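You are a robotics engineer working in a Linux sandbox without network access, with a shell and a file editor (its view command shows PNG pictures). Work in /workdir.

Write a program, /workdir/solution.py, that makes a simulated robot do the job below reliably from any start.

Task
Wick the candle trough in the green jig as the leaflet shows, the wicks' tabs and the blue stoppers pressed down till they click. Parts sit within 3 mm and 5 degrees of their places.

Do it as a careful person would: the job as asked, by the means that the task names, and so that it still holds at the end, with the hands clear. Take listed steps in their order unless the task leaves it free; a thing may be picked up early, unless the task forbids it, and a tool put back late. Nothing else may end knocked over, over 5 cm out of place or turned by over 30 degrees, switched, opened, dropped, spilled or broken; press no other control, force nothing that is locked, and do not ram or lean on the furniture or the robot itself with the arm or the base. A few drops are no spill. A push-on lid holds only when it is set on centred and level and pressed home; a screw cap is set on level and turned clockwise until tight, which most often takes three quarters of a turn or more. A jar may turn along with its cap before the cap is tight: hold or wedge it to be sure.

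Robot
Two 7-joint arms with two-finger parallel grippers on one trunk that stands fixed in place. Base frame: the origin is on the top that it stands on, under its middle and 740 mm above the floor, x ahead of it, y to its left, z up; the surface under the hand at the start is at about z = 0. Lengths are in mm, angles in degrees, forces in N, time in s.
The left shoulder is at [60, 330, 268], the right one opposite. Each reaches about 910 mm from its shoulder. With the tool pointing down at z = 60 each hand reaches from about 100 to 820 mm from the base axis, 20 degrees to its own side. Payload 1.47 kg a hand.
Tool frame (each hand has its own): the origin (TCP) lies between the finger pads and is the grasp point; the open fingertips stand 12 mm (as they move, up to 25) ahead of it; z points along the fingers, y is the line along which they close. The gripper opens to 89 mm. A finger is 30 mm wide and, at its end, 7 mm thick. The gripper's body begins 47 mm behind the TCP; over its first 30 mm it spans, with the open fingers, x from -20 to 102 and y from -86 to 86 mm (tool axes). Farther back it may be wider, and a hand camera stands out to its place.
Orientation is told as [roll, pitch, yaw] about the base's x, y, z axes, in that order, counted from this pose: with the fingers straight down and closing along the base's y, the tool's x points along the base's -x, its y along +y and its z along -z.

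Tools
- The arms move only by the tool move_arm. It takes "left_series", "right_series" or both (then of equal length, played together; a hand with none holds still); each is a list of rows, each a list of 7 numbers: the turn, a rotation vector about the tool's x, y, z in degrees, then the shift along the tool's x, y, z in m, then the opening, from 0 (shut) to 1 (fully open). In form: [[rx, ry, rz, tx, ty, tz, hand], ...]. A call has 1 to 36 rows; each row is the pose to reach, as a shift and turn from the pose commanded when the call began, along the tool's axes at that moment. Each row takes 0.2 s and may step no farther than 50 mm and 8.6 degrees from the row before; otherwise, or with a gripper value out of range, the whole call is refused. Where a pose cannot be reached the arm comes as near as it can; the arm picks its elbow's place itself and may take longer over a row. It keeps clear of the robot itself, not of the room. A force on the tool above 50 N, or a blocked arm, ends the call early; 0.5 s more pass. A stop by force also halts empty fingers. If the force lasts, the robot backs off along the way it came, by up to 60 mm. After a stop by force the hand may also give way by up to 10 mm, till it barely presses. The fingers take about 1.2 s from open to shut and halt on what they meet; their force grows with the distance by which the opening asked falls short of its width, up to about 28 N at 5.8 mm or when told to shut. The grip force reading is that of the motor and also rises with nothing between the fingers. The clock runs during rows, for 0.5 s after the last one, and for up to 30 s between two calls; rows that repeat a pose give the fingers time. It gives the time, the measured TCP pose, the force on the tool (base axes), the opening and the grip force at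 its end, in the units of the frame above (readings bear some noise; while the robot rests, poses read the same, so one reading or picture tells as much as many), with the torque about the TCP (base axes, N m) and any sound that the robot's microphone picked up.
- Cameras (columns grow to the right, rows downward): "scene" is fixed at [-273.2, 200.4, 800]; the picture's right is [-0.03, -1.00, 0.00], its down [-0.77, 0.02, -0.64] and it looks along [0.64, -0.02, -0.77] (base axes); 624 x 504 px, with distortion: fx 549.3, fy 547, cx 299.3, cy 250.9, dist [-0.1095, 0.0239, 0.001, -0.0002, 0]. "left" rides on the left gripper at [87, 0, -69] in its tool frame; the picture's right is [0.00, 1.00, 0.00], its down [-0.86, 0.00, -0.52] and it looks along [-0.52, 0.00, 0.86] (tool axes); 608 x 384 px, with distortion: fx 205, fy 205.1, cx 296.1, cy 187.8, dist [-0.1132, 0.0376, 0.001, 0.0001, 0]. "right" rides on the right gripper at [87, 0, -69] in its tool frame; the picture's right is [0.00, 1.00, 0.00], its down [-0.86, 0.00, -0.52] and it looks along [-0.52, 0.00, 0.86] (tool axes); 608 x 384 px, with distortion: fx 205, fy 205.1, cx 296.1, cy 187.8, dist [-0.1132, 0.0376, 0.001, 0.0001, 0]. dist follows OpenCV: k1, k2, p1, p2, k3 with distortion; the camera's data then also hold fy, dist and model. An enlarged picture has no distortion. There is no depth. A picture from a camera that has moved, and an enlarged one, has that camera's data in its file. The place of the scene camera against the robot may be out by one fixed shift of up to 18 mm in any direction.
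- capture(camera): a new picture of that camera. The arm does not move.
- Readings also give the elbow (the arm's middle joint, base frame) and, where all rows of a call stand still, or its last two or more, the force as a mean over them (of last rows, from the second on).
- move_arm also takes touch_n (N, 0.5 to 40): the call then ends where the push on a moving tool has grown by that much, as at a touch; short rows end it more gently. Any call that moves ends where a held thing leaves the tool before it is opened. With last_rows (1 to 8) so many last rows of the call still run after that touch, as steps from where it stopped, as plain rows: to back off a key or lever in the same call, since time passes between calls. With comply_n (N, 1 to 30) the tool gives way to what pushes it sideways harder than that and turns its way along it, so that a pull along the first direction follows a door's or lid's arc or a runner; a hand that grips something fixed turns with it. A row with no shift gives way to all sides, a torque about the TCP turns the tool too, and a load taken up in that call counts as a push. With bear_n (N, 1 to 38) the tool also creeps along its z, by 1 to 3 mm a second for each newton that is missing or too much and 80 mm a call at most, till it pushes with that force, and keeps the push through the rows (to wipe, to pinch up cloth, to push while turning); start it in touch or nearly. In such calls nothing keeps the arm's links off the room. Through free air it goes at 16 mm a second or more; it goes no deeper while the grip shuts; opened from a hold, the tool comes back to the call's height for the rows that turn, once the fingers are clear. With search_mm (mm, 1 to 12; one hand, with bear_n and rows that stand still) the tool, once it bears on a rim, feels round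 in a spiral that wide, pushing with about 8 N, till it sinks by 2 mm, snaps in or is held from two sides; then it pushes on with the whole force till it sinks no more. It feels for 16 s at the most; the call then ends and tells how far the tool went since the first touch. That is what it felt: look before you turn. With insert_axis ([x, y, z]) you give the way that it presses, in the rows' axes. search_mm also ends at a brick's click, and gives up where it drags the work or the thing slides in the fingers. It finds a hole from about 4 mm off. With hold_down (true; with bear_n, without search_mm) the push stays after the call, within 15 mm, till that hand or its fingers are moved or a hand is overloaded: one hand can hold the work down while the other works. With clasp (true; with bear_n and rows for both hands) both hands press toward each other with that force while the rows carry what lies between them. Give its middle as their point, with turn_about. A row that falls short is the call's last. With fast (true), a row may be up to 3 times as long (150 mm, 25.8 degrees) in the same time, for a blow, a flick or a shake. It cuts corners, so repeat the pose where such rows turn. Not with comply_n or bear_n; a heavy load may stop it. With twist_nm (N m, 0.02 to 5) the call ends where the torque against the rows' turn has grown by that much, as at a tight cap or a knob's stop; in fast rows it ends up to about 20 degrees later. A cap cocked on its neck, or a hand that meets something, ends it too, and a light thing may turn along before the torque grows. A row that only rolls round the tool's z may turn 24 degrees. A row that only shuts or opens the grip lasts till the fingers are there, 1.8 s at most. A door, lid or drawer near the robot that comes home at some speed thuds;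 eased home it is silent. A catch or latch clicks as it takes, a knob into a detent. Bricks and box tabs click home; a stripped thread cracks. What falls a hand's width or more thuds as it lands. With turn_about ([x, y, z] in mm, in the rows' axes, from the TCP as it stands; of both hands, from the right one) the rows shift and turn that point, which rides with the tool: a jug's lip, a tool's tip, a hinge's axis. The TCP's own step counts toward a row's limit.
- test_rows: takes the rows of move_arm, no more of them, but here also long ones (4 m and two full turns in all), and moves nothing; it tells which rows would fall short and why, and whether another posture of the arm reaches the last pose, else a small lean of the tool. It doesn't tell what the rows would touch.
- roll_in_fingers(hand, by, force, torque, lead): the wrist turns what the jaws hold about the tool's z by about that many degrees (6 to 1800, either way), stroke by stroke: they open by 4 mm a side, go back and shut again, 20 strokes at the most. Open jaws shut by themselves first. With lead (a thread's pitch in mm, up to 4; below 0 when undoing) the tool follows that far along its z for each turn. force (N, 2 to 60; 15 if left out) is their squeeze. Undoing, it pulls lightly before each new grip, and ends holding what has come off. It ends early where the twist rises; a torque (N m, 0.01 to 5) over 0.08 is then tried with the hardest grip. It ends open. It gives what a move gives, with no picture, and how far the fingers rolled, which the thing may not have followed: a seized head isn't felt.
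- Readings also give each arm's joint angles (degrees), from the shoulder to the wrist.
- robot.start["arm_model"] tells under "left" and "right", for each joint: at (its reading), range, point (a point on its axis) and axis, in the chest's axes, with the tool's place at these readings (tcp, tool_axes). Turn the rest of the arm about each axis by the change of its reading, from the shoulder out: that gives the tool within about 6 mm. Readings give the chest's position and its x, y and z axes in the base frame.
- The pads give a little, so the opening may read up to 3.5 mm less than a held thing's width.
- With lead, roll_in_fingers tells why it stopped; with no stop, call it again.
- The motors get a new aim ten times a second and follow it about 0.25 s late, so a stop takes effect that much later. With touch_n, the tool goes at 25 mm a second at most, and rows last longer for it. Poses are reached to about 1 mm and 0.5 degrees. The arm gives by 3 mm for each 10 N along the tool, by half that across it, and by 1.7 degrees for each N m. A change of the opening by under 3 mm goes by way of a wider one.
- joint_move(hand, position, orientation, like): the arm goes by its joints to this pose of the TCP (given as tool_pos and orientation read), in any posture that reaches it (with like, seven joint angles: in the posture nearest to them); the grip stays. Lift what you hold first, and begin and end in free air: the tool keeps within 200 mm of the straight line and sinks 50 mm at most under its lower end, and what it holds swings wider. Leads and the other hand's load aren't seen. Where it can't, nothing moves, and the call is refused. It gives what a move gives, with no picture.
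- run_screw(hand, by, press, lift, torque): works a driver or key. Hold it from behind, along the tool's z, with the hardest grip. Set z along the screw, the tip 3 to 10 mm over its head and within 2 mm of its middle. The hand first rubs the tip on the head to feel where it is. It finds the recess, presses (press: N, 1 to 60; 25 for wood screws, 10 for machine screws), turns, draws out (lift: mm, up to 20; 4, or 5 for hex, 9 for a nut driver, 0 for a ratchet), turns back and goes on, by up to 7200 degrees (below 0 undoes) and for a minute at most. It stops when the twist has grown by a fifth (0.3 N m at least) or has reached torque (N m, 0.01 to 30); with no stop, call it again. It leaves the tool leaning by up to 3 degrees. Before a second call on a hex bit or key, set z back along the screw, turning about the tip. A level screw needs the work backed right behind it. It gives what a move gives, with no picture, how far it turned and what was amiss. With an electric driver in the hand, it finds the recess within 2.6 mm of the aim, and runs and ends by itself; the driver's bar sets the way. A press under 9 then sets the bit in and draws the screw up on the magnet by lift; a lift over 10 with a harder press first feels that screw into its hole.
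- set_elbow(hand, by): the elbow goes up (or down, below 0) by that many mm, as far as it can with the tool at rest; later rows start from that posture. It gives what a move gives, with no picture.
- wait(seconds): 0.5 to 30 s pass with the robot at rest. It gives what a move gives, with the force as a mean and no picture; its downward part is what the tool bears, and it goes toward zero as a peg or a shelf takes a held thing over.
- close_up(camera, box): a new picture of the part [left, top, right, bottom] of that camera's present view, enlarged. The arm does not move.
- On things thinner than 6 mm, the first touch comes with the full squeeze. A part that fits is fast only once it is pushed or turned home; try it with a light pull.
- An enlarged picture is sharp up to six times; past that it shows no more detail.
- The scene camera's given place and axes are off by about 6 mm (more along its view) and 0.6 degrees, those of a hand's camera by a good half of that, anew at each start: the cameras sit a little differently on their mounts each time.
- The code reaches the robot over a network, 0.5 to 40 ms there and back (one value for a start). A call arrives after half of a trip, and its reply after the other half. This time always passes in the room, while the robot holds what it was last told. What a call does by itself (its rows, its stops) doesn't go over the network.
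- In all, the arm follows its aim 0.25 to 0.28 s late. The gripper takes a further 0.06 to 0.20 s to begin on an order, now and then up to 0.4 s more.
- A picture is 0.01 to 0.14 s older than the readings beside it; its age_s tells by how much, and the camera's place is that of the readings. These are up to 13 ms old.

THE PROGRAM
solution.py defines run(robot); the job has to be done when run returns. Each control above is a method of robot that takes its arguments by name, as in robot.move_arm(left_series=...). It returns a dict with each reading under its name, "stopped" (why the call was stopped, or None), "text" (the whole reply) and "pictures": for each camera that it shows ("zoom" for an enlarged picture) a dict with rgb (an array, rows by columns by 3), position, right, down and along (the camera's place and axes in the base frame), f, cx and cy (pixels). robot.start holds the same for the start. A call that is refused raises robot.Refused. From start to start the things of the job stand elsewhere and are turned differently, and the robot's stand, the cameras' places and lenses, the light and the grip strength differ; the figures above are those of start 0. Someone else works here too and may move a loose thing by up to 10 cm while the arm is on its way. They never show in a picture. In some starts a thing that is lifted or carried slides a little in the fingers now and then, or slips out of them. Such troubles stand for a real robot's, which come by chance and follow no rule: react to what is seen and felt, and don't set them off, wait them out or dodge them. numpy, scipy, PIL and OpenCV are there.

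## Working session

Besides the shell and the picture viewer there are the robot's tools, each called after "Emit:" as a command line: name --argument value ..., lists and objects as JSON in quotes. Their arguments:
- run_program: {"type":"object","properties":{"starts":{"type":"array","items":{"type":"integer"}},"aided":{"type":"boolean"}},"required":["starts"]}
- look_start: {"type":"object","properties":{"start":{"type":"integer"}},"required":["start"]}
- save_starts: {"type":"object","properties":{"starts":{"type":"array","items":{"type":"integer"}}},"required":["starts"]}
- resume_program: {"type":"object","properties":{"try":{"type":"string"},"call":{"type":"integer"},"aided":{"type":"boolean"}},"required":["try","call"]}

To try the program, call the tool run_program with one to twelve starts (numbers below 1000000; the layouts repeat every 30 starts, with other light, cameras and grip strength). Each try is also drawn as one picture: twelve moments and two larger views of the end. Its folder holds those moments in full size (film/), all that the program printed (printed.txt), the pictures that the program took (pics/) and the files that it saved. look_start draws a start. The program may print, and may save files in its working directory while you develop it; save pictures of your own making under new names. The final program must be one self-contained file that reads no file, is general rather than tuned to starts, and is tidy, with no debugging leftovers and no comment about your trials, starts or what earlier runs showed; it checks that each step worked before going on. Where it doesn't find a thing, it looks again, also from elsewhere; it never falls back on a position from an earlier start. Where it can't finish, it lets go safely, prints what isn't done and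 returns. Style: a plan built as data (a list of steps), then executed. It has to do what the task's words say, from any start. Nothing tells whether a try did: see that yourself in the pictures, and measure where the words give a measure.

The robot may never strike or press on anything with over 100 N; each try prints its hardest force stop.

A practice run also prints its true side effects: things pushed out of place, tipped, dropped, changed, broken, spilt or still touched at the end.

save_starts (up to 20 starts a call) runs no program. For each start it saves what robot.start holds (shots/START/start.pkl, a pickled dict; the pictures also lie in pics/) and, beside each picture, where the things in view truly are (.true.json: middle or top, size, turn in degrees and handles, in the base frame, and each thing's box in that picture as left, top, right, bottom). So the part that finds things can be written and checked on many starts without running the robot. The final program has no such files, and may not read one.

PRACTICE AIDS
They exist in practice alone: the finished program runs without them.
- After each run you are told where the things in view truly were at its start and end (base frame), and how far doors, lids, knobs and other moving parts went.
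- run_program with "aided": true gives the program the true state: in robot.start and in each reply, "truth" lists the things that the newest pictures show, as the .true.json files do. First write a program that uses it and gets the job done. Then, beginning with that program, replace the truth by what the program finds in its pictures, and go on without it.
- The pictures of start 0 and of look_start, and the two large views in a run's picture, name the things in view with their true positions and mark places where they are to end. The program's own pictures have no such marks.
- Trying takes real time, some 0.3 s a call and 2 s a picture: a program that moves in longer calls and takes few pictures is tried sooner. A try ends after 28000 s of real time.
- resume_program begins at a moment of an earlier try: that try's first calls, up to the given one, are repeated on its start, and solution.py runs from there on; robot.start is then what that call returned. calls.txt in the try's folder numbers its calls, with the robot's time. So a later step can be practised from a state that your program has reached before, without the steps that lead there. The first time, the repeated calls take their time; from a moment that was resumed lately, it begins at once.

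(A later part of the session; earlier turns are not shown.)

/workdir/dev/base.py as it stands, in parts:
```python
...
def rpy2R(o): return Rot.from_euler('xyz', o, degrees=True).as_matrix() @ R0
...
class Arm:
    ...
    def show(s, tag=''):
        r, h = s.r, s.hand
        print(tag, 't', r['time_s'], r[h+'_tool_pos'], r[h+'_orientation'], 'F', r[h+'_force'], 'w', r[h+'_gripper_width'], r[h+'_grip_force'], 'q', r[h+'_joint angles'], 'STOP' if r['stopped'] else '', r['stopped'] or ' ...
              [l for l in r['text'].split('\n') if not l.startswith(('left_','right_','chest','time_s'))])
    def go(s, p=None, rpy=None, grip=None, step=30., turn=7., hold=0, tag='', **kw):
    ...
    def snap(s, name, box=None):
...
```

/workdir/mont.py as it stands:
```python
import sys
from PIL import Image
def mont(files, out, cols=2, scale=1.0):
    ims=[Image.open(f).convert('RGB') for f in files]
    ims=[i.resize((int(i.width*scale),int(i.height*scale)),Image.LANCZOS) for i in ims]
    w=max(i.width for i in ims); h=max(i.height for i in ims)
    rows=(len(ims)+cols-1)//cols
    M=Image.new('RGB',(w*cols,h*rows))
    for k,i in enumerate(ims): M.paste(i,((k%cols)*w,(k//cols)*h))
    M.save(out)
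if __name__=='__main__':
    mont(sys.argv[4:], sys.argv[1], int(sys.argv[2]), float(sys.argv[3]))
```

Emit:
run_program --starts '[0]' --aided true

```text
start 0: the program ran to its end; ended at 15 s after 19 calls; force stops 0; side effects: none; picture: runs/004_start0/film.png
truly, at the start (base frame, mm): candle trough middle [565.0, 360.0, 23.0], turned -95.0 degrees; centring bar middle [376.0, 417.0, 16.0], turned -140.0 degrees; trough wick middle [160.0, 1.0, 51.0], turned -109.0 degrees; wick stopper middle [147.0, 175.0, 18.0], turned -130.0 degrees; trough wick middle [146.0, -41.0, 51.0], turned -109.0 degrees; wick stopper middle [117.0, 142.0, 18.0], turned -130.0 degrees; trough wick middle [131.0, -84.0, 51.0], turned -109.0 degrees; wick stopper middle [87.0, 109.0, 18.0], turned -130.0 degrees; leaflet middle [429.0, -7.0, 133.0], turned -138.0 degrees; bar rest middle [368.0, 427.0, 6.0], turned -140.0 degrees; wick holder middle [146.0, -41.0, 7.0], turned -109.0 degrees; stopper holder middle [117.0, 142.0, 7.0], turned -132.0 degrees
truly, at the end (base frame, mm): candle trough middle [565.0, 360.0, 23.0], turned -95.0 degrees; centring bar middle [376.0, 417.0, 16.0], turned -140.0 degrees; trough wick middle [160.0, 1.0, 51.0], turned -109.0 degrees; wick stopper middle [147.0, 175.0, 18.0], turned -130.0 degrees; trough wick middle [146.0, -41.0, 51.0], turned -109.0 degrees; wick stopper middle [117.0, 142.0, 18.0], turned -130.0 degrees; trough wick middle [131.0, -84.0, 51.0], turned -109.0 degrees; wick stopper middle [87.0, 109.0, 18.0], turned -130.0 degrees; leaflet middle [429.0, -7.0, 133.0], turned -138.0 degrees; bar rest middle [368.0, 427.0, 6.0], turned -140.0 degrees; wick holder middle [146.0, -41.0, 7.0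], turned -109.0 degrees; stopper holder middle [117.0, 142.0, 7.0], turned -132.0 degrees
]
left_mean force: [-0.14, -0.17, -0.43]
left_moment: [0.01, 0.01, -0.03]
left_gripper_width: 88.8
left_grip_force: 0.0
left_joint angles: [49.6, -38.4, 4.7, 163.6, -31.9, 60.5, -69.6]
left_elbow: [-37.0, 435.8, 532.6]
right_tool_pos: [388.0, -52.5, 282.5]
right_orientation: [0.0, 0.0, 0.0]
right_force: [-0.4, -0.5, 0.5]
right_mean force: [0.09, -0.03, 0.01]
right_moment: [0.01, -0.04, -0.01]
right_gripper_width: 88.7
right_grip_force: 0.1
right_joint angles: [36.2, -9.3, 3.7, 118.0, 0.6, 71.3, -140.3]
right_elbow: [61.8, -322.6, 570.9]
chest position: [0.2, -0.0, 267.9]
chest axes: [[1.0, 0.0, 0.0], [0.0, 1.0, 0.0], [0.0, 0.0, 1.0]]
time_s: 7.0
left_tool_pos: [564.1, 358.2, 200.4]
left_orientation: [0.0, 0.0, 84.8]
left_force: [-0.3, -0.5, -0.4]
left_moment: [0.02, 0.04, 0.02]
left_gripper_width: 88.8
left_grip_force: 0.1
left_joint angles: [5.9, 8.3, -9.5, 111.7, 1.5, 60.2, -99.5]
left_elbow: [154.7, 327.7, 551.7]
right_tool_pos: [388.1, -52.5, 282.4]
right_orientation: [0.0, 0.0, 0.0]
right_force: [0.4, 0.4, 0.3]
right_moment: [-0.01, -0.01, 0.0]
right_gripper_width: 88.7
right_grip_force: 0.0
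right_joint angles: [36.2, -9.3, 3.7, 118.0, 0.6, 71.3, -140.3]
right_elbow: [61.8, -322.6, 570.9]
chest position: [0.2, -0.0, 267.9]
chest axes: [[1.0, 0.0, 0.0], [0.0, 1.0, 0.0], [0.0, 0.0, 1.0]]
 (1.3s) t 9.3 [567.3, 362.6, 149.5] [-0.3, -31.1, 85.4] F [-0.6, -0.6, -0.3] w 88.8 0.1 q [12.7, 14.1, -5.1, 116.2, -36.3, 57.1, -64.8]   ["left joints allow a turn about the tool's z of: [110.0, -300.0]"]
snap b0 1.3s taken
snap b1 0.6s 2.10 times; it has an f, cx and cy of its own
 (0.8s) t 10.9 [563.5, 358.0, 150.2] [0.0, 0.2, 84.8] F [0.5, -0.3, -0.3] w 88.8 0.0 q [-1.2, 11.5, -2.1, 116.2, 0.8, 52.4, -99.0]   ["left joints allow a turn about the tool's z of: [80.0, -280.0]"]
grip t 12.2 [563.4, 358.9, 150.5] [0.0, 0.2, 84.9] F [0.1, 0.0, 0.3] w 56.1 0.1 q [-1.2, 11.4, -2.2, 116.1, 0.8, 52.5, -99.0]   ["left joints allow a turn about the tool's z of: [80.0, -280.0]"]
snap c0 1.2s taken
grip t 13.6 [563.4, 358.9, 150.5] [0.0, 0.2, 84.9] F [0.0, -0.1, 0.3] w 14.6 0.1 q [-1.2, 11.4, -2.2, 116.1, 0.8, 52.5, -99.0]   ["left joints allow a turn about the tool's z of: [80.0, -280.0]"]
snap c1 0.8s taken
grip t 14.8 [563.4, 358.9, 150.5] [0.0, 0.2, 84.9] F [-0.2, 0.3, -0.6] w 0.2 22.8 q [-1.2, 11.4, -2.2, 116.1, 0.8, 52.5, -99.0]   ["left joints allow a turn about the tool's z of: [80.0, -280.0]"]
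snap c2 0.8s taken
snap c3 0.8s 5.86 times; it has an f, cx and cy of its own
```

```bash
cd /workdir; d=$(ls -d runs/* | tail -1); ls $d; cat $d/calls.txt; cat $d/printed.txt | cut -c1-1500
```

```text
a0.pkl
a0.png
a1.pkl
a1.png
a1z.pkl
a1z.png
b0.pkl
b0.png
b1.pkl
b1.png
c0.pkl
c0.png
c1.pkl
c1.png
c2.pkl
c2.png
c3.pkl
c3.png
calls.txt
film
film.png
pics
printed.txt
solution.py
1 1.8 s move_arm
2 1.8 s capture
3 3.4 s move_arm
4 3.4 s capture
5 3.5 s close_up
6 3.5 s test_rows
7 4.5 s wait
8 7.0 s joint_move
9 9.3 s move_arm
10 9.3 s capture
11 9.4 s close_up
12 10.9 s move_arm
13 12.2 s move_arm
14 12.2 s capture
15 13.6 s move_arm
16 13.6 s capture
17 14.8 s move_arm
18 14.8 s capture
19 14.8 s close_up
 (0.8s) t 1.8 [330.5, 230.0, 261.0] [0.0, -0.5, 40.1] F [0.5, 0.0, -0.3] w 88.8 0.1 q [50.6, -41.9, -23.4, 144.0, -16.3, 75.9, -103.1]   ["left joints allow a turn about the tool's z of: [140.0, -340.0]"]
['stopped', 'text', 'time_s', 'left_tool_pos', 'left_orientation', 'left_force', 'left_moment', 'left_gripper_width', 'left_grip_force', 'left_joint angles', 'left_elbow', 'right_tool_pos', 'right_orientation', 'right_force', 'right_moment', 'right_gripper_width', 'right_grip_force', 'right_joint angles', 'right_elbow', "left joints allow a turn about the tool's z of", 'chest position', 'chest axes', 'truth', 'pictures']
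snap a0 1.0s taken
 (0.7s) t 3.4 [288.9, 189.4, 169.1] [0.0, -30.4, 39.8] F [-0.1, -0.5, 0.4] w 88.8 0.0 q [49.5, -38.4, 4.7, 163.7, -32.0, 60.5, -69.5]   ["left joints allow a turn about the tool's z of: [120.0, -320.0]"]
snap a1 0.9s taken
snap a1z 0.7s 1.76 times; it has an f, cx and cy of its own
{'stopped': None, 'text': 'left hand would fall short: row 2 (row 2: the arm is stretched; short by 257.0 mm and 0.0 degrees; no clear posture reaches the last pose from here)', 'left hand would fall short': 'row 2 (row 2: the arm is stretched; short by 257.0 mm and 0.0 degrees; no clear posture reaches the last pose from here)', 'truth': [{'name': 'candle trough', 'centre': [565.0, 360.0, 23.0], 'size': [180.0, 56.0, 46.0], 'yaw': -95.0, 'tilt': 0, 'foot_top_z': [0.0, 46.0]}, {'name': 'centring bar', 'centre': [376.0, 417.0, 16.0], 'size': [230.0, 22.0, 8.0], 'yaw': -140.0, 'tilt': 0, 'foot_top_z': [12.0, 20.0]}, {'name': 'trough wick', 'centre': [160.0, 1.0, 51.0], 'size': [19.0, 19.0, 90.0], 'yaw': -109.0, 'tilt': 0, 'foot_top_z': [6.0, 97.0]}, {'name': 'wick stopper', 'centre': [147.0, 175.0, 18.0], 'size': [15.0, 15.0, 18.0], 'yaw': -130.0, 'tilt': 0, 'foot_top_z': [9.0, 27.0]}, {'name': 'trough wick', 'centre': [146.0, -41.0, 51.0], 'size': [19.0, 19.0, 90.0], 'yaw': -109.0, 'tilt': 0, 'foot_top_z': [6.0, 97.0]}, {'name': 'wick stopper', 'centre': [117.0, 142.0, 18.0], 'size': [15.0, 15.0, 18.0], 'yaw': -130.0, 'tilt': 0, 'foot_top_z': [9.0, 27.0]}, {'name': 'trough wick', 'centre': [131.0, -84.0, 51.0], 'size': [19.0, 19.0, 90.0], 'yaw': -109.0, 'tilt': 0, 'foot_top_z': [6.0, 97.0]}, {'name': 'wick stopper', 'centre': [87.0, 109.0, 18.0], 'size': [15.0, 15.0, 18.0], 'yaw': -130.0, 'tilt': 0, 'foot_top_z': [9.0, 27.0]}, {'name': 'leaflet', 'centre': [429.0, -7.0, 133.0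]
time_s: 4.5
left_tool_pos: [288.9, 189.0, 169.5]
left_orientation: [0.0, -30.4, 39.7]
left_force: [-0.1, -0.2, 0.0]
left_mean force: [-0.14, -0.17, -0.43]
left_moment: [0.01, 0.01, -0.03]
left_gripper_width: 88.8
left_grip_force: 0.0
left_joint angles: [49.6, -38.4, 4.7, 163.6, -31.9, 60.5, -69.6]
left_elbow: [-37.0, 435.8, 532.6]
right_tool_pos: [388.0, -52.5, 282.5]
right_orientation: [0.0, 0.0, 0.0]
right_force: [-0.4, -0.5, 0.5]
right_mean force: [0.09, -0.03, 0.01]
right_moment: [0.01, -0.04, -0.01]
right_gripper_width: 88.7
right_grip_force: 0.1
right_joint angles: [36.2, -9.3, 3.7, 118.0, 0.6, 71.3, -140.3]
right_elbow: [61.8, -322.6, 570.9]
chest position: [0.2, -0.0, 267.9]
chest axes: [[1.0, 0.0, 0.0], [0.0, 1.0, 0.0], [0.0, 0.0, 1.0]]
time_s: 7.0
left_tool_pos: [564.1, 358.2, 200.4]
left_orientation: [0.0, 0.0, 84.8]
left_force: [-0.3, -0.5, -0.4]
left_moment: [0.02, 0.04, 0.02]
left_gripper_width: 88.8
left_grip_force: 0.1
left_joint angles: [5.9, 8.3, -9.5, 111.7, 1.5, 60.2, -99.5]
left_elbow: [154.7, 327.7, 551.7]
right_tool_pos: [388.1, -52.5, 282.4]
right_orientation: [0.0, 0.0, 0.0]
right_force: [0.4, 0.4, 0.3]
right_moment: [-0.01, -0.01, 0.0]
right_gripper_width: 88.7
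right_grip_force: 0.0
right_joint angles: [36.2, -9.3, 3.7, 118.0, 0.6, 71.3, -140.3]
right_elbow: [61.8, -322.6, 570.9]
chest position: [0.2, -0.0, 267.9]
chest axes: [[1.0, 0.0, 0.0], [0.0, 1.0, 0.0], [0.0, 0.0, 1.0]]
 (1.3s) t 9.3 [567.3, 362.6, 149.5] [-0.3, -31.1, 85.4] F [-0.6, -0.6, -0.3] w 88.8 0.1 q [12.7, 14.1, -5.1, 116.2, -36.3, 57.1, -64.8]   ["left joints allow a turn about the tool's z of: [110.0, -300.0]"]
snap b0 1.3s taken
snap b1 0.6s 2.10 times; it has an f, cx and cy of its own
 (0.8s) t 10.9 [563.5, 358.0, 150.2] [0.0, 0.2, 84.8] F [0.5, -0.3, -0.3] w 88.8 0.0 q [-1.2, 11.5, -2.1, 116.2, 0.8, 52.4, -99.0]   ["left joints allow a turn about the tool's z of: [80.0, -280.0]"]
grip t 12.2 [563.4, 358.9, 150.5] [0.0, 0.2, 84.9] F [0.1, 0.0, 0.3] w 56.1 0.1 q [-1.2, 11.4, -2.2, 116.1, 0.8, 52.5, -99.0]   ["left joints allow a turn about the tool's z of: [80.0, -280.0]"]
snap c0 1.2s taken
grip t 13.6 [563.4, 358.9, 150.5] [0.0, 0.2, 84.9] F [0.0, -0.1, 0.3] w 14.6 0.1 q [-1.2, 11.4, -2.2, 116.1, 0.8, 52.5, -99.0]   ["left joints allow a turn about the tool's z of: [80.0, -280.0]"]
snap c1 0.8s taken
grip t 14.8 [563.4, 358.9, 150.5] [0.0, 0.2, 84.9] F [-0.2, 0.3, -0.6] w 0.2 22.8 q [-1.2, 11.4, -2.2, 116.1, 0.8, 52.5, -99.0]   ["left joints allow a turn about the tool's z of: [80.0, -280.0]"]
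snap c2 0.8s taken
snap c3 0.8s 5.86 times; it has an f, cx and cy of its own
```

```bash
cd /workdir; d=runs/004_start0; python3 mont.py v/a.png 3 1 $d/{a0,a1,a1z,b0,b1,c0,c1,c2,c3}.png; python3 -c "
import pickle
for n in ['a1','a1z','c2','c3']:
    p=pickle.load(open('$d/'+n+'.pkl','rb')); print({k:(v if k!='rgb' else v.shape) for k,v in p.items()})
"
```

```text
{'position': array([205.5, 118.6, 185.4]), 'right': array([-6.386e-01,  7.695e-01,  2.000e-04]), 'down': array([0.3646, 0.3024, 0.8807]), 'along': array([ 0.6777,  0.5625, -0.4737]), 'f': 205.0, 'cx': 296.1, 'cy': 187.8, 'fy': 205.1, 'dist': array([-1.132e-01,  3.760e-02,  1.000e-03,  1.000e-04,  0.000e+00]), 'model': 'radial', 'age_s': 0.046, 'rgb': (384, 608, 3), 'tool': (array([288.9, 189.4, 169.1]), array([[-6.62655041e-01, -6.40109699e-01,  3.88777403e-01],
       [-5.52103366e-01,  7.68283524e-01,  3.23917121e-01],
       [-5.06033764e-01,  5.55111512e-17, -8.62513669e-01]]))}
{'position': array([205.4, 118.5, 185.4]), 'right': array([-6.384e-01,  7.697e-01,  2.000e-04]), 'down': array([0.3645, 0.3022, 0.8808]), 'along': array([ 0.6779,  0.5624, -0.4734]), 'f': 361.1, 'cx': 296.5, 'cy': 324.1, 'age_s': 0.052, 'rgb': (384, 608, 3), 'tool': (array([288.9, 189.4, 169.1]), array([[-6.62655041e-01, -6.40109699e-01,  3.88777403e-01],
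       [-5.52103366e-01,  7.68283524e-01,  3.23917121e-01],
       [-5.06033764e-01,  5.55111512e-17, -8.62513669e-01]]))}
{'position': array([556.5, 272.6, 220.5]), 'right': array([-0.9959,  0.0898, -0.001 ]), 'down': array([0.0765, 0.8532, 0.5159]), 'along': array([ 0.0472,  0.5137, -0.8567]), 'f': 205.0, 'cx': 296.1, 'cy': 187.8, 'fy': 205.1, 'dist': array([-1.132e-01,  3.760e-02,  1.000e-03,  1.000e-04,  0.000e+00]), 'model': 'radial', 'age_s': 0.051, 'rgb': (384, 608, 3), 'tool': (array([563.4, 358.9, 150.5]), array([[-8.88937553e-02, -9.96041065e-01, -3.10299003e-04],
       [-9.96034997e-01,  8.88942969e-02, -3.47683215e-03],
       [ 3.49065142e-03, -2.16840434e-19, -9.99993908e-01]]))}
{'position': array([556.5, 272.6, 220.5]), 'right': array([-0.9959,  0.0898, -0.001 ]), 'down': array([0.0765, 0.8532, 0.5159]), 'along': array([ 0.0472,  0.5137, -0.8567]), 'f': 1201.3, 'cx': 304.5, 'cy': -71.5, 'age_s': 0.024, 'rgb': (384, 608, 3), 'tool': (array([563.4, 358.9, 150.5]), array([[-8.88937553e-02, -9.96041065e-01, -3.10299003e-04],
       [-9.96034997e-01,  8.88942969e-02, -3.47683215e-03],
       [ 3.49065142e-03, -2.16840434e-19, -9.99993908e-01]]))}
```

View /workdir/v/a.png

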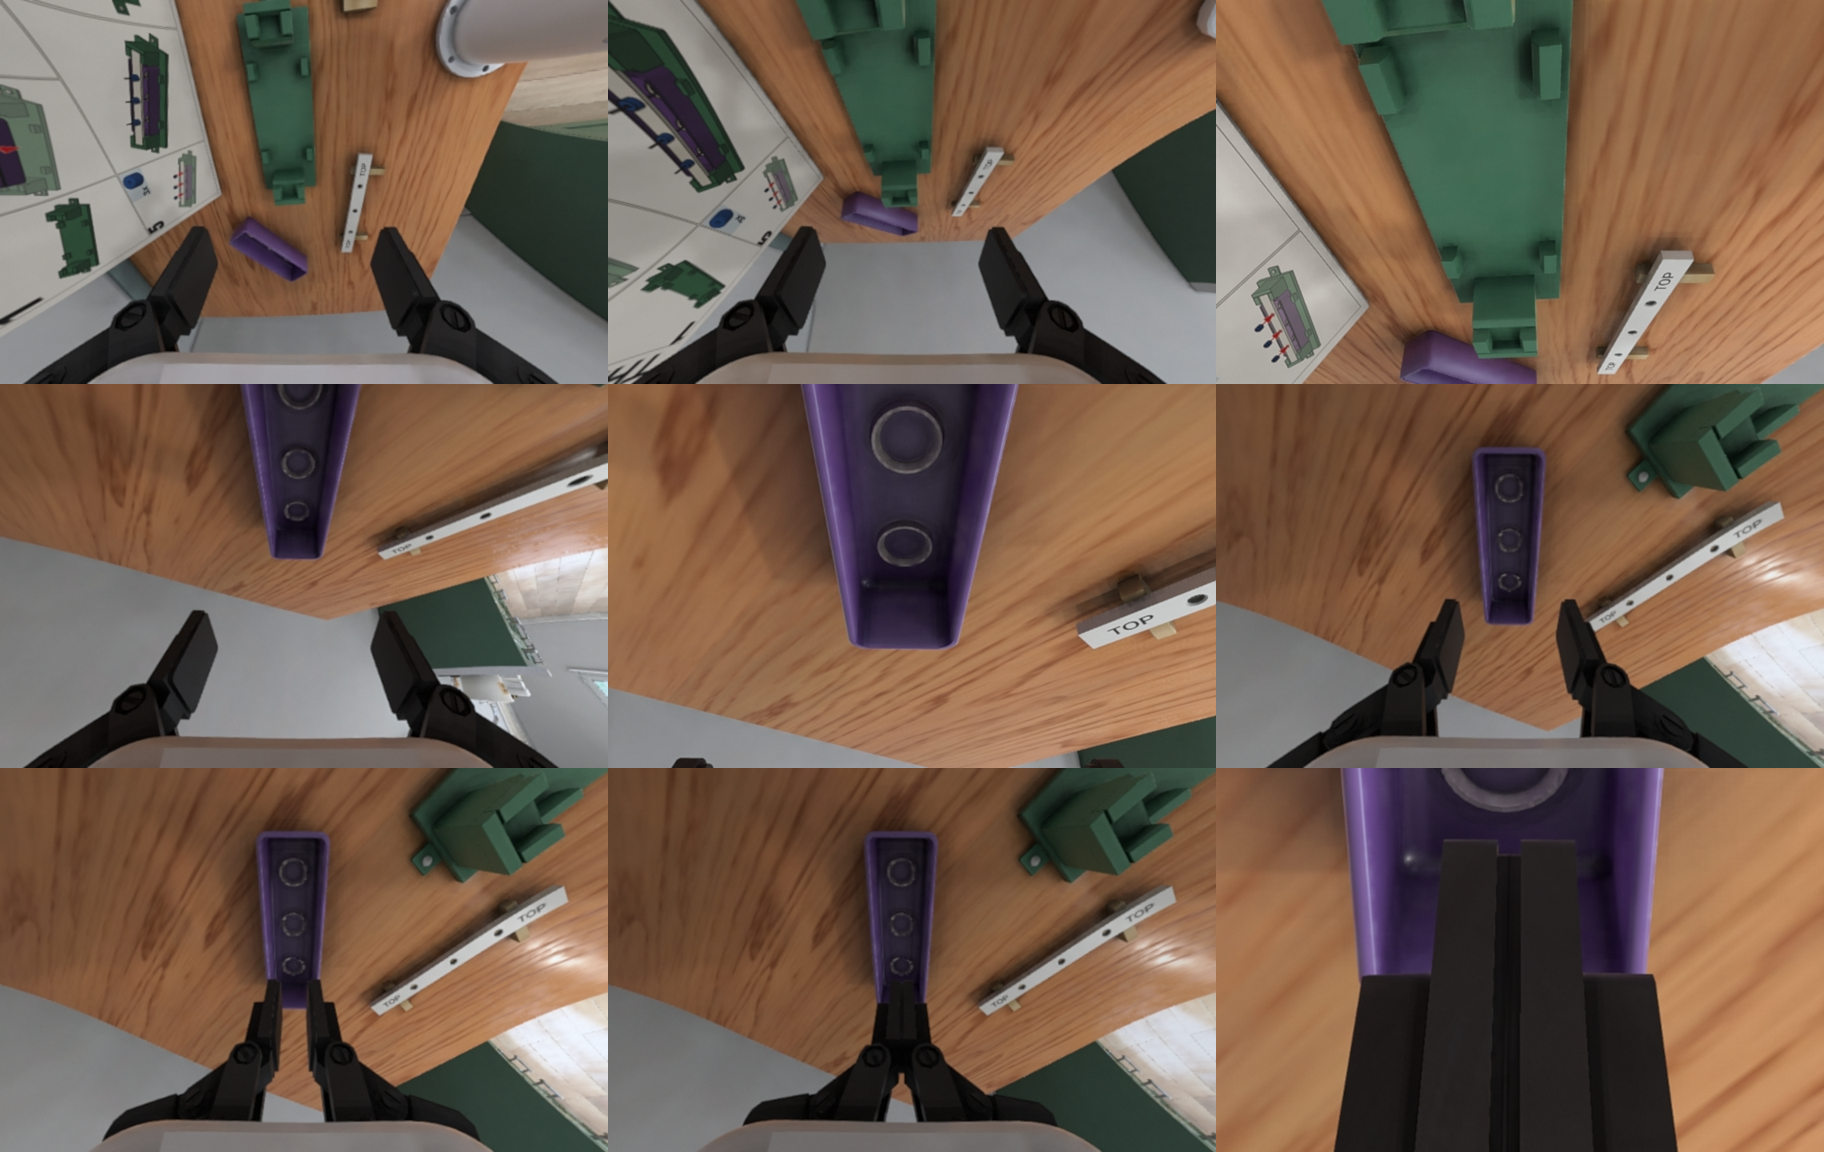

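```bash
cd /workdir; cat > dev/cam.py <<'EOF'
import numpy as np, cv2, pickle, json
def project(pic, P):
    P=np.asarray(P,float); d=P-np.asarray(pic['position'])
    z=d@np.asarray(pic['along']); x=d@np.asarray(pic['right'])/z; y=d@np.asarray(pic['down'])/z
    if 'dist' in pic:
        k1,k2,p1,p2,k3=pic['dist']; r2=x*x+y*y; s=1+r2*(k1+r2*(k2+r2*k3))
        x,y=x*s+2*p1*x*y+p2*(r2+2*x*x), y*s+p1*(r2+2*y*y)+2*p2*x*y
    return np.stack([pic['f']*x+pic['cx'], pic.get('fy',pic['f'])*y+pic['cy']],-1), z
def things(s):
    th={}
    for c in ('scene','left','right'):
        for t in json.load(open(f'shots/{s}/pics/000_{c}.true.json'))['things']:
            th[(t['name'],tuple(t['centre']))]=t
    return list(th.values())
EOF
cat > dev/top.py <<'EOF'
import sys; sys.path.insert(0,'dev')
from cam import *
ims=[]
S=[s for s in range(20) if s!=10]
for s in S:
    d=pickle.load(open(f'shots/{s}/start.pkl','rb'))
    res=2.5
    xs=np.arange(850,-250,-res); ys=np.arange(700,-600,-res)
    X,Y=np.meshgrid(xs,ys,indexing='ij')
    pic=d['pictures']['scene']
    uv,z=project(pic,np.stack([X,Y,0*X+8],-1))
    im=cv2.remap(pic['rgb'],uv[...,0].astype('f4'),uv[...,1].astype('f4'),cv2.INTER_LINEAR)
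    im[z<0]=0
    px=lambda x,y:(int((700-y)/res),int((850-x)/res))
    for t in things(s):
        c=np.array(t['centre'][:2]); a=np.radians(t['yaw']); u=np.array([np.cos(a),np.sin(a)]); v=np.array([-u[1],u[0]])
        pts=[px(*(c+u*t['size'][0]/2*i+v*t['size'][1]/2*j)) for i,j in((1,1),(1,-1),(-1,-1),(-1,1))]
        cv2.polylines(im,[np.array(pts)],True,(255,255,0),1)
    for p,r in (((0,0),45),((60,330),63),((60,-330),63)): cv2.circle(im,px(*p),int(r/res),(0,255,255),1)
    for h in('left','right'): cv2.circle(im,px(*d[h+'_tool_pos'][:2]),4,(255,0,0),-1)
    cv2.putText(im,str(s),(5,25),0,1,(255,255,255),2)
    ims.append(im)
    print(s,[ [int(v) for v in t['centre'][:2]] for t in things(s) if t['name']=='trough wick'],[ [int(v) for v in t['centre'][:2]] for t in things(s) if t['name']=='wick stopper'], 'f',d['pictures']['left']['f'],d['pictures']['right']['f'],d['pictures']['left']['rgb'].shape, d['pictures']['left']['cx'],d['pictures']['left']['cy'])
ims.append(ims[0]*0)
M=np.vstack([np.hstack(ims[i*5:i*5+5]) for i in range(4)])
cv2.imwrite('v/a.png',cv2.resize(M,None,fx=0.77,fy=0.77,interpolation=cv2.INTER_AREA)[:,:,::-1])
EOF
python3 dev/top.py
```

```text
0 [[160, 1], [146, -41], [131, -84]] [[147, 175], [117, 142], [87, 109]] f 205.0 205.0 (384, 608, 3) 296.1 187.8
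1 [[542, -268], [561, -309], [580, -350]] [[232, -387], [276, -394], [321, -401]] f 205.0 205.0 (384, 608, 3) 296.1 187.8
2 [[268, 47], [234, 19], [199, -10]] [[134, 235], [119, 193], [105, 150]] f 205.0 205.0 (384, 608, 3) 296.1 187.8
3 [[184, 15], [152, -17], [120, -48]] [[163, 131], [121, 113], [80, 96]] f 205.0 205.0 (384, 608, 3) 296.1 187.8
4 [[246, 45], [204, 29], [162, 13]] [[123, 202], [111, 159], [99, 116]] f 205.0 205.0 (384, 608, 3) 296.1 187.8
5 [[255, 25], [231, -12], [206, -50]] [[148, 216], [130, 175], [112, 134]] f 205.0 205.0 (384, 608, 3) 296.1 187.8
6 [[214, 41], [195, -1], [177, -42]] [[151, 177], [107, 166], [64, 155]] f 205.0 205.0 (384, 608, 3) 296.1 187.8
7 [[111, -140], [66, -148], [22, -155]] [[-65, -82], [-99, -113], [-132, -143]] f 205.0 205.0 (384, 608, 3) 296.1 187.8
8 [[205, -33], [162, -45], [118, -56]] [[139, 170], [96, 157], [53, 144]] f 205.0 205.0 (384, 608, 3) 296.1 187.8
9 [[246, 41], [203, 26], [161, 11]] [[169, 163], [132, 138], [94, 113]] f 205.0 205.0 (384, 608, 3) 296.1 187.8
11 [[237, -48], [207, -81], [177, -115]] [[169, 131], [160, 87], [151, 43]] f 205.0 205.0 (384, 608, 3) 296.1 187.8
12 [[255, -95], [212, -107], [168, -120]] [[68, 162], [25, 151], [-19, 140]] f 205.0 205.0 (384, 608, 3) 296.1 187.8
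13 [[518, -329], [544, -365], [571, -401]] [[415, -383], [440, -420], [466, -457]] f 205.0 205.0 (384, 608, 3) 296.1 187.8
14 [[237, 38], [199, 14], [161, -10]] [[127, 136], [92, 107], [57, 79]] f 205.0 205.0 (384, 608, 3) 296.1 187.8
15 [[341, 36], [306, 9], [270, -19]] [[186, 199], [148, 173], [111, 148]] f 205.0 205.0 (384, 608, 3) 296.1 187.8
16 [[136, -97], [100, -124], [64, -151]] [[-5, 112], [-38, 82], [-72, 52]] f 205.0 205.0 (384, 608, 3) 296.1 187.8
17 [[214, -141], [240, -178], [266, -214]] [[37, -110], [49, -153], [62, -197]] f 205.0 205.0 (384, 608, 3) 296.1 187.8
18 [[214, -97], [219, -141], [223, -186]] [[114, 38], [114, -7], [113, -52]] f 205.0 205.0 (384, 608, 3) 296.1 187.8
19 [[249, 24], [211, -1], [173, -26]] [[105, 145], [84, 105], [63, 65]] f 205.0 205.0 (384, 608, 3) 296.1 187.8
```

View /workdir/v/a.png

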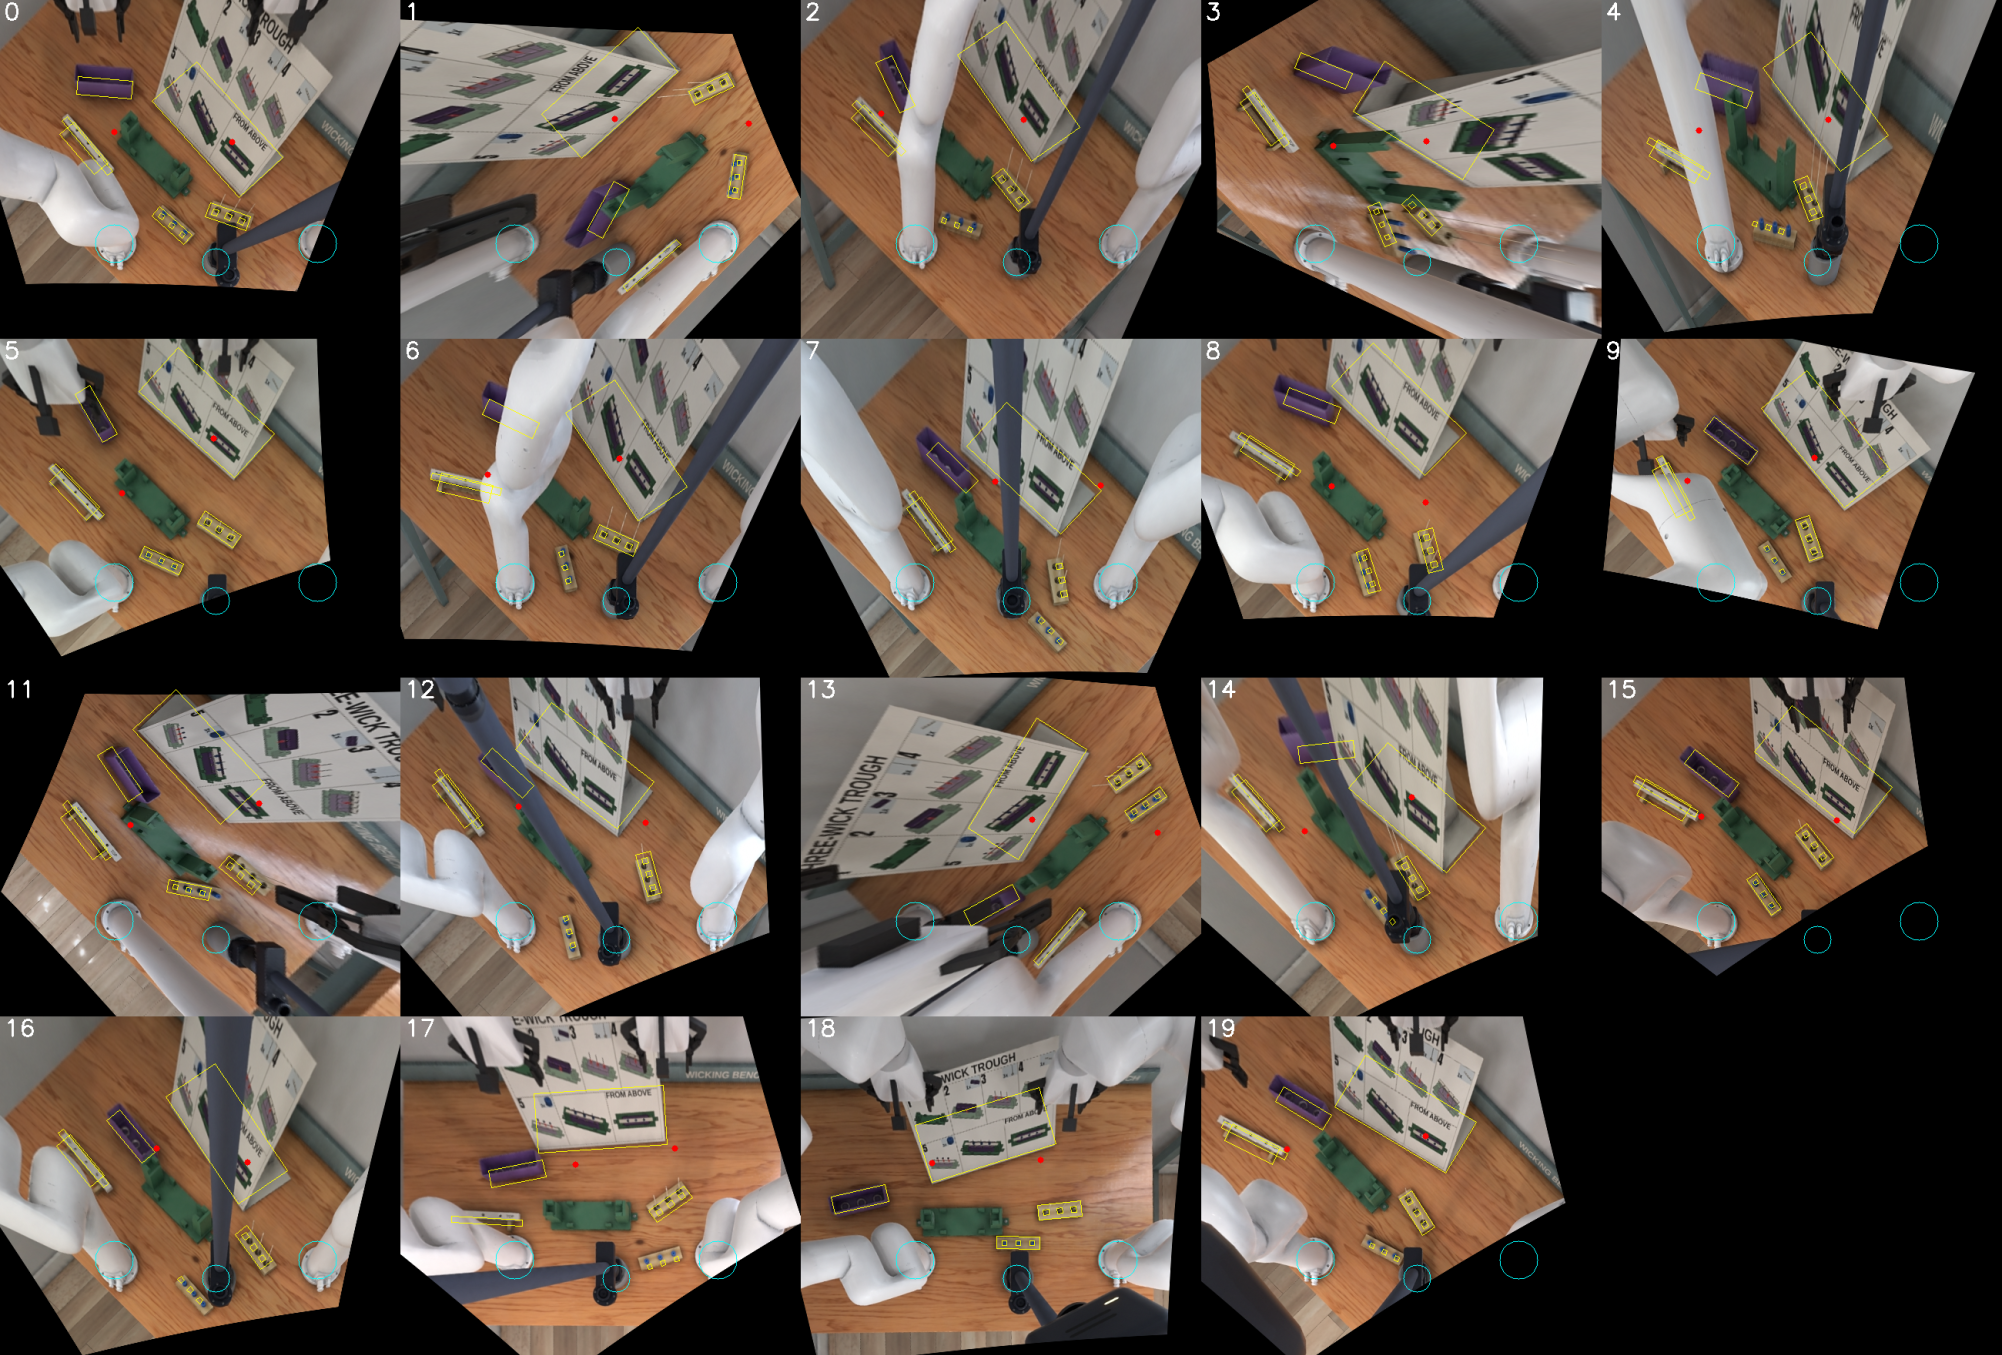

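```bash
cd /workdir; cat >> dev/base.py <<'EOF'
CAMP = np.array([87., 0, -69])
def project(pic, P):
    P=np.asarray(P,float); d=P-np.asarray(pic['position'])
    z=d@np.asarray(pic['along']); x=d@np.asarray(pic['right'])/z; y=d@np.asarray(pic['down'])/z
    if 'dist' in pic:
        k1,k2,p1,p2,k3=pic['dist']; r2=x*x+y*y; s=1+r2*(k1+r2*(k2+r2*k3))
        x,y=x*s+2*p1*x*y+p2*(r2+2*x*x), y*s+p1*(r2+2*y*y)+2*p2*x*y
    return np.stack([pic['f']*x+pic['cx'], pic.get('fy',pic['f'])*y+pic['cy']],-1), z
def zoom_at(arm, full, name, P, zoom):
    uv,_ = project(full, P); H,W = full['rgb'].shape[:2]
    w,h = W/zoom, H/zoom
    l = float(np.clip(uv[0]-w/2,0,W-w)); t = float(np.clip(uv[1]-h/2,0,H-h))
    return arm.snap(name, [int(l),int(t),int(l+w),int(t+h)])
def view(arm, P, dist, yaw, off=15., pitch=0.):
    """camera sees P at dist, off degrees from the vertical"""
    R = rpy2R([0,pitch,yaw]); a=np.radians(yaw); o=np.radians(off)
    c = np.array(P,float) - dist*np.array([np.cos(a)*np.sin(o), np.sin(a)*np.sin(o), -np.cos(o)])
    return arm.go(c-R@CAMP, [0,pitch,yaw], hold=2)
EOF
sed -i "s/if not l.startswith(('left_','right_','chest','time_s'))/if not l.startswith(('left_','right_','chest','time_s','left joints','right joints'))/" dev/base.py
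cat > dev/e2.py <<'EOF'
def run(robot):
    L = Arm(robot, 'left')
    J = np.array([335,215,10.]); u = np.array([np.cos(np.radians(50)), np.sin(np.radians(50)), 0])
    k = 0
    for yaw, off, pitch, dist in ((-40,10,0,260),(-40,40,0,300),(5,15,0,260),(50,15,0,260),(50,40,0,300),(95,15,0,260),(140,10,0,260),(140,0,15,260),(185,15,0,260)):
        view(L, J, dist, yaw, off, pitch)
        f = L.snap('j%d_f'%k)
        zoom_at(L, f, 'j%d_0'%k, J, 2)
        zoom_at(L, f, 'j%d_1'%k, J+u*100+[0,0,25], 4)
        zoom_at(L, f, 'j%d_2'%k, J-u*100+[0,0,25], 4)
        k += 1
    L.go([400,300,230],[0,0,90])
    for name, P, yaws, z in (('t',[606,388,20],(75,30),2.2),('b',[354,448,20],(44,-46),1.8),('s',[130,175,20],(-24,-70),3),('w',[231,-12,40],(-34,-80),2.3)):
        for yaw in yaws:
            p = L.p; p[2] = 230; L.go(p)
            view(L, P, 230, yaw, 20)
            f = L.snap('%s%d_f'%(name,k)); zoom_at(L, f, '%s%d_0'%(name,k), P, z); zoom_at(L, f, '%s%d_1'%(name,k), P, 6)
            k += 1
    for d in (0.3,0.3,0.3,0.3,-0.3,-0.3,-0.3,-0.3, 1,1,-1,-1):
        L.r = robot.move_arm(left_series=[[0,0,0,d/1000,0,0,1]]); L.show('x %.1f'%d)
    for d in (0.3,0.3,0.3,0.3,-0.3,-0.3,-0.3,-0.3, 1,1,-1,-1):
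        L.r = robot.move_arm(left_series=[[0,0,0,0,d/1000,0,1]]); L.show('y %.1f'%d)
EOF
cat dev/base.py dev/e2.py > solution.py
```

```text
(no output)
```

Emit:
run_program --starts '[5]'

```text
start 5: the program ran to its end; ended at 71 s after 110 calls; force stops 0; side effects: none; picture: runs/005_start5/film.png
truly, at the start (base frame, mm): candle trough middle [606.0, 388.0, 23.0], turned -150.0 degrees; centring bar middle [354.0, 448.0, 16.0], turned -136.0 degrees; trough wick middle [255.0, 25.0, 51.0], turned -124.0 degrees; wick stopper middle [148.0, 216.0, 18.0], turned -112.0 degrees; trough wick middle [231.0, -12.0, 51.0], turned -124.0 degrees; wick stopper middle [130.0, 175.0, 18.0], turned -112.0 degrees; trough wick middle [206.0, -50.0, 51.0], turned -124.0 degrees; wick stopper middle [112.0, 134.0, 18.0], turned -112.0 degrees; leaflet middle [610.0, 29.0, 133.0], turned -132.0 degrees; bar rest middle [345.0, 458.0, 6.0], turned -136.0 degrees; wick holder middle [231.0, -12.0, 7.0], turned -124.0 degrees; stopper holder middle [130.0, 175.0, 7.0], turned -114.0 degrees
truly, at the end (base frame, mm): candle trough middle [606.0, 388.0, 23.0], turned -150.0 degrees; centring bar middle [354.0, 448.0, 16.0], turned -136.0 degrees; trough wick middle [255.0, 25.0, 51.0], turned -124.0 degrees; wick stopper middle [148.0, 216.0, 18.0], turned -112.0 degrees; trough wick middle [231.0, -12.0, 51.0], turned -124.0 degrees; wick stopper middle [130.0, 175.0, 18.0], turned -112.0 degrees; trough wick middle [206.0, -50.0, 51.0], turned -124.0 degrees; wick stopper middle [112.0, 134.0, 18.0], turned -112.0 degrees; wick holder middle [231.0, -12.0, 7.0], turned -124.0 degrees; leaflet middle [610.0, 29.0, 133.0], turned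 -132.0 degrees; stopper holder middle [130.0, 175.0, 7.0], turned -114.0 degrees
79.9] F [0.1, -0.7, 0.1] w 88.5 0.1 q [148.9, -52.2, -70.8, 132.7, -49.7, 77.2, -156.5]   []
x -0.3 t 59.1 [233.4, -20.6, 185.8] [-0.2, 0.3, -79.9] F [-0.3, 0.0, 0.6] w 88.5 0.1 q [148.9, -52.2, -70.8, 132.7, -49.7, 77.2, -156.5]   []
x 1.0 t 59.8 [232.9, -19.6, 185.8] [-0.2, 0.2, -79.9] F [0.6, -0.6, 0.4] w 88.5 0.1 q [148.7, -52.3, -70.6, 132.9, -49.7, 77.2, -156.5]   []
x 1.0 t 60.5 [232.5, -18.8, 185.8] [-0.2, 0.2, -79.9] F [0.0, -0.9, -0.2] w 88.5 0.1 q [148.5, -52.4, -70.4, 133.1, -49.7, 77.2, -156.4]   []
x -1.0 t 61.2 [232.9, -19.6, 185.8] [-0.2, 0.3, -79.9] F [0.9, -0.2, 0.3] w 88.5 0.1 q [148.7, -52.2, -70.6, 132.9, -49.7, 77.2, -156.5]   []
x -1.0 t 62.0 [233.4, -20.4, 185.7] [-0.2, 0.3, -79.9] F [0.3, -0.1, 0.0] w 88.5 0.1 q [148.9, -52.2, -70.8, 132.7, -49.7, 77.1, -156.5]   []
y 0.3 t 62.7 [233.3, -20.4, 185.8] [-0.2, 0.3, -79.9] F [-1.0, 0.2, 0.3] w 88.5 0.2 q [148.9, -52.2, -70.8, 132.7, -49.7, 77.1, -156.5]   []
y 0.3 t 63.4 [234.3, -20.1, 185.6] [-0.2, 0.3, -79.9] F [0.9, 0.3, -0.1] w 88.5 0.0 q [148.8, -52.2, -70.8, 132.7, -49.7, 77.2, -156.6]   []
y 0.3 t 64.1 [234.2, -20.1, 185.6] [-0.2, 0.3, -79.9] F [0.1, 0.8, 0.2] w 88.5 0.1 q [148.8, -52.2, -70.8, 132.7, -49.7, 77.2, -156.6]   []
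y 0.3 t 64.8 [234.2, -20.1, 185.6] [-0.2, 0.3, -79.9] F [-0.2, -0.6, -0.1] w 88.5 0.0 q [148.8, -52.2, -70.8, 132.7, -49.7, 77.2, -156.6]   []
y -0.3 t 65.5 [234.0, -20.2, 186.7] [-0.2, 0.2, -80.0] F [0.8, 0.3, -0.2] w 88.5 0.0 q [148.7, -52.2, -70.7, 132.6, -49.6, 77.3, -156.7]   []
y -0.3 t 66.2 [234.0, -20.2, 186.6] [-0.2, 0.3, -79.9] F [0.0, -0.4, 0.2] w 88.5 0.0 q [148.8, -52.2, -70.7, 132.6, -49.6, 77.3, -156.7]   []
y -0.3 t 67.0 [234.0, -20.2, 186.6] [-0.2, 0.3, -79.9] F [0.3, -0.3, -0.1] w 88.5 0.0 q [148.8, -52.2, -70.7, 132.6, -49.6, 77.3, -156.7]   []
y -0.3 t 67.7 [233.0, -20.5, 186.9] [-0.2, 0.3, -79.9] F [0.0, 0.6, 0.1] w 88.5 0.0 q [148.8, -52.1, -70.7, 132.7, -49.6, 77.2, -156.5]   []
y 1.0 t 68.4 [234.1, -20.1, 186.7] [-0.2, 0.3, -79.9] F [-0.3, 0.4, 0.1] w 88.5 0.2 q [148.7, -52.2, -70.7, 132.7, -49.6, 77.2, -156.7]   []
y 1.0 t 69.1 [235.8, -20.8, 186.5] [-0.2, 0.3, -79.9] F [0.2, 0.1, 0.2] w 88.5 0.1 q [148.9, -52.1, -70.9, 132.4, -49.7, 77.2, -156.8]   []
y -1.0 t 69.8 [234.1, -20.2, 186.4] [-0.1, 0.3, -80.0] F [0.3, 0.4, -0.3] w 88.5 0.0 q [148.7, -52.1, -70.7, 132.7, -49.6, 77.2, -156.7]   []
y -1.0 t 70.5 [233.3, -20.6, 186.5] [-0.2, 0.3, -79.9] F [0.8, 0.1, -0.1] w 88.5 0.1 q [148.8, -52.1, -70.7, 132.7, -49.6, 77.2, -156.6]   []
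```

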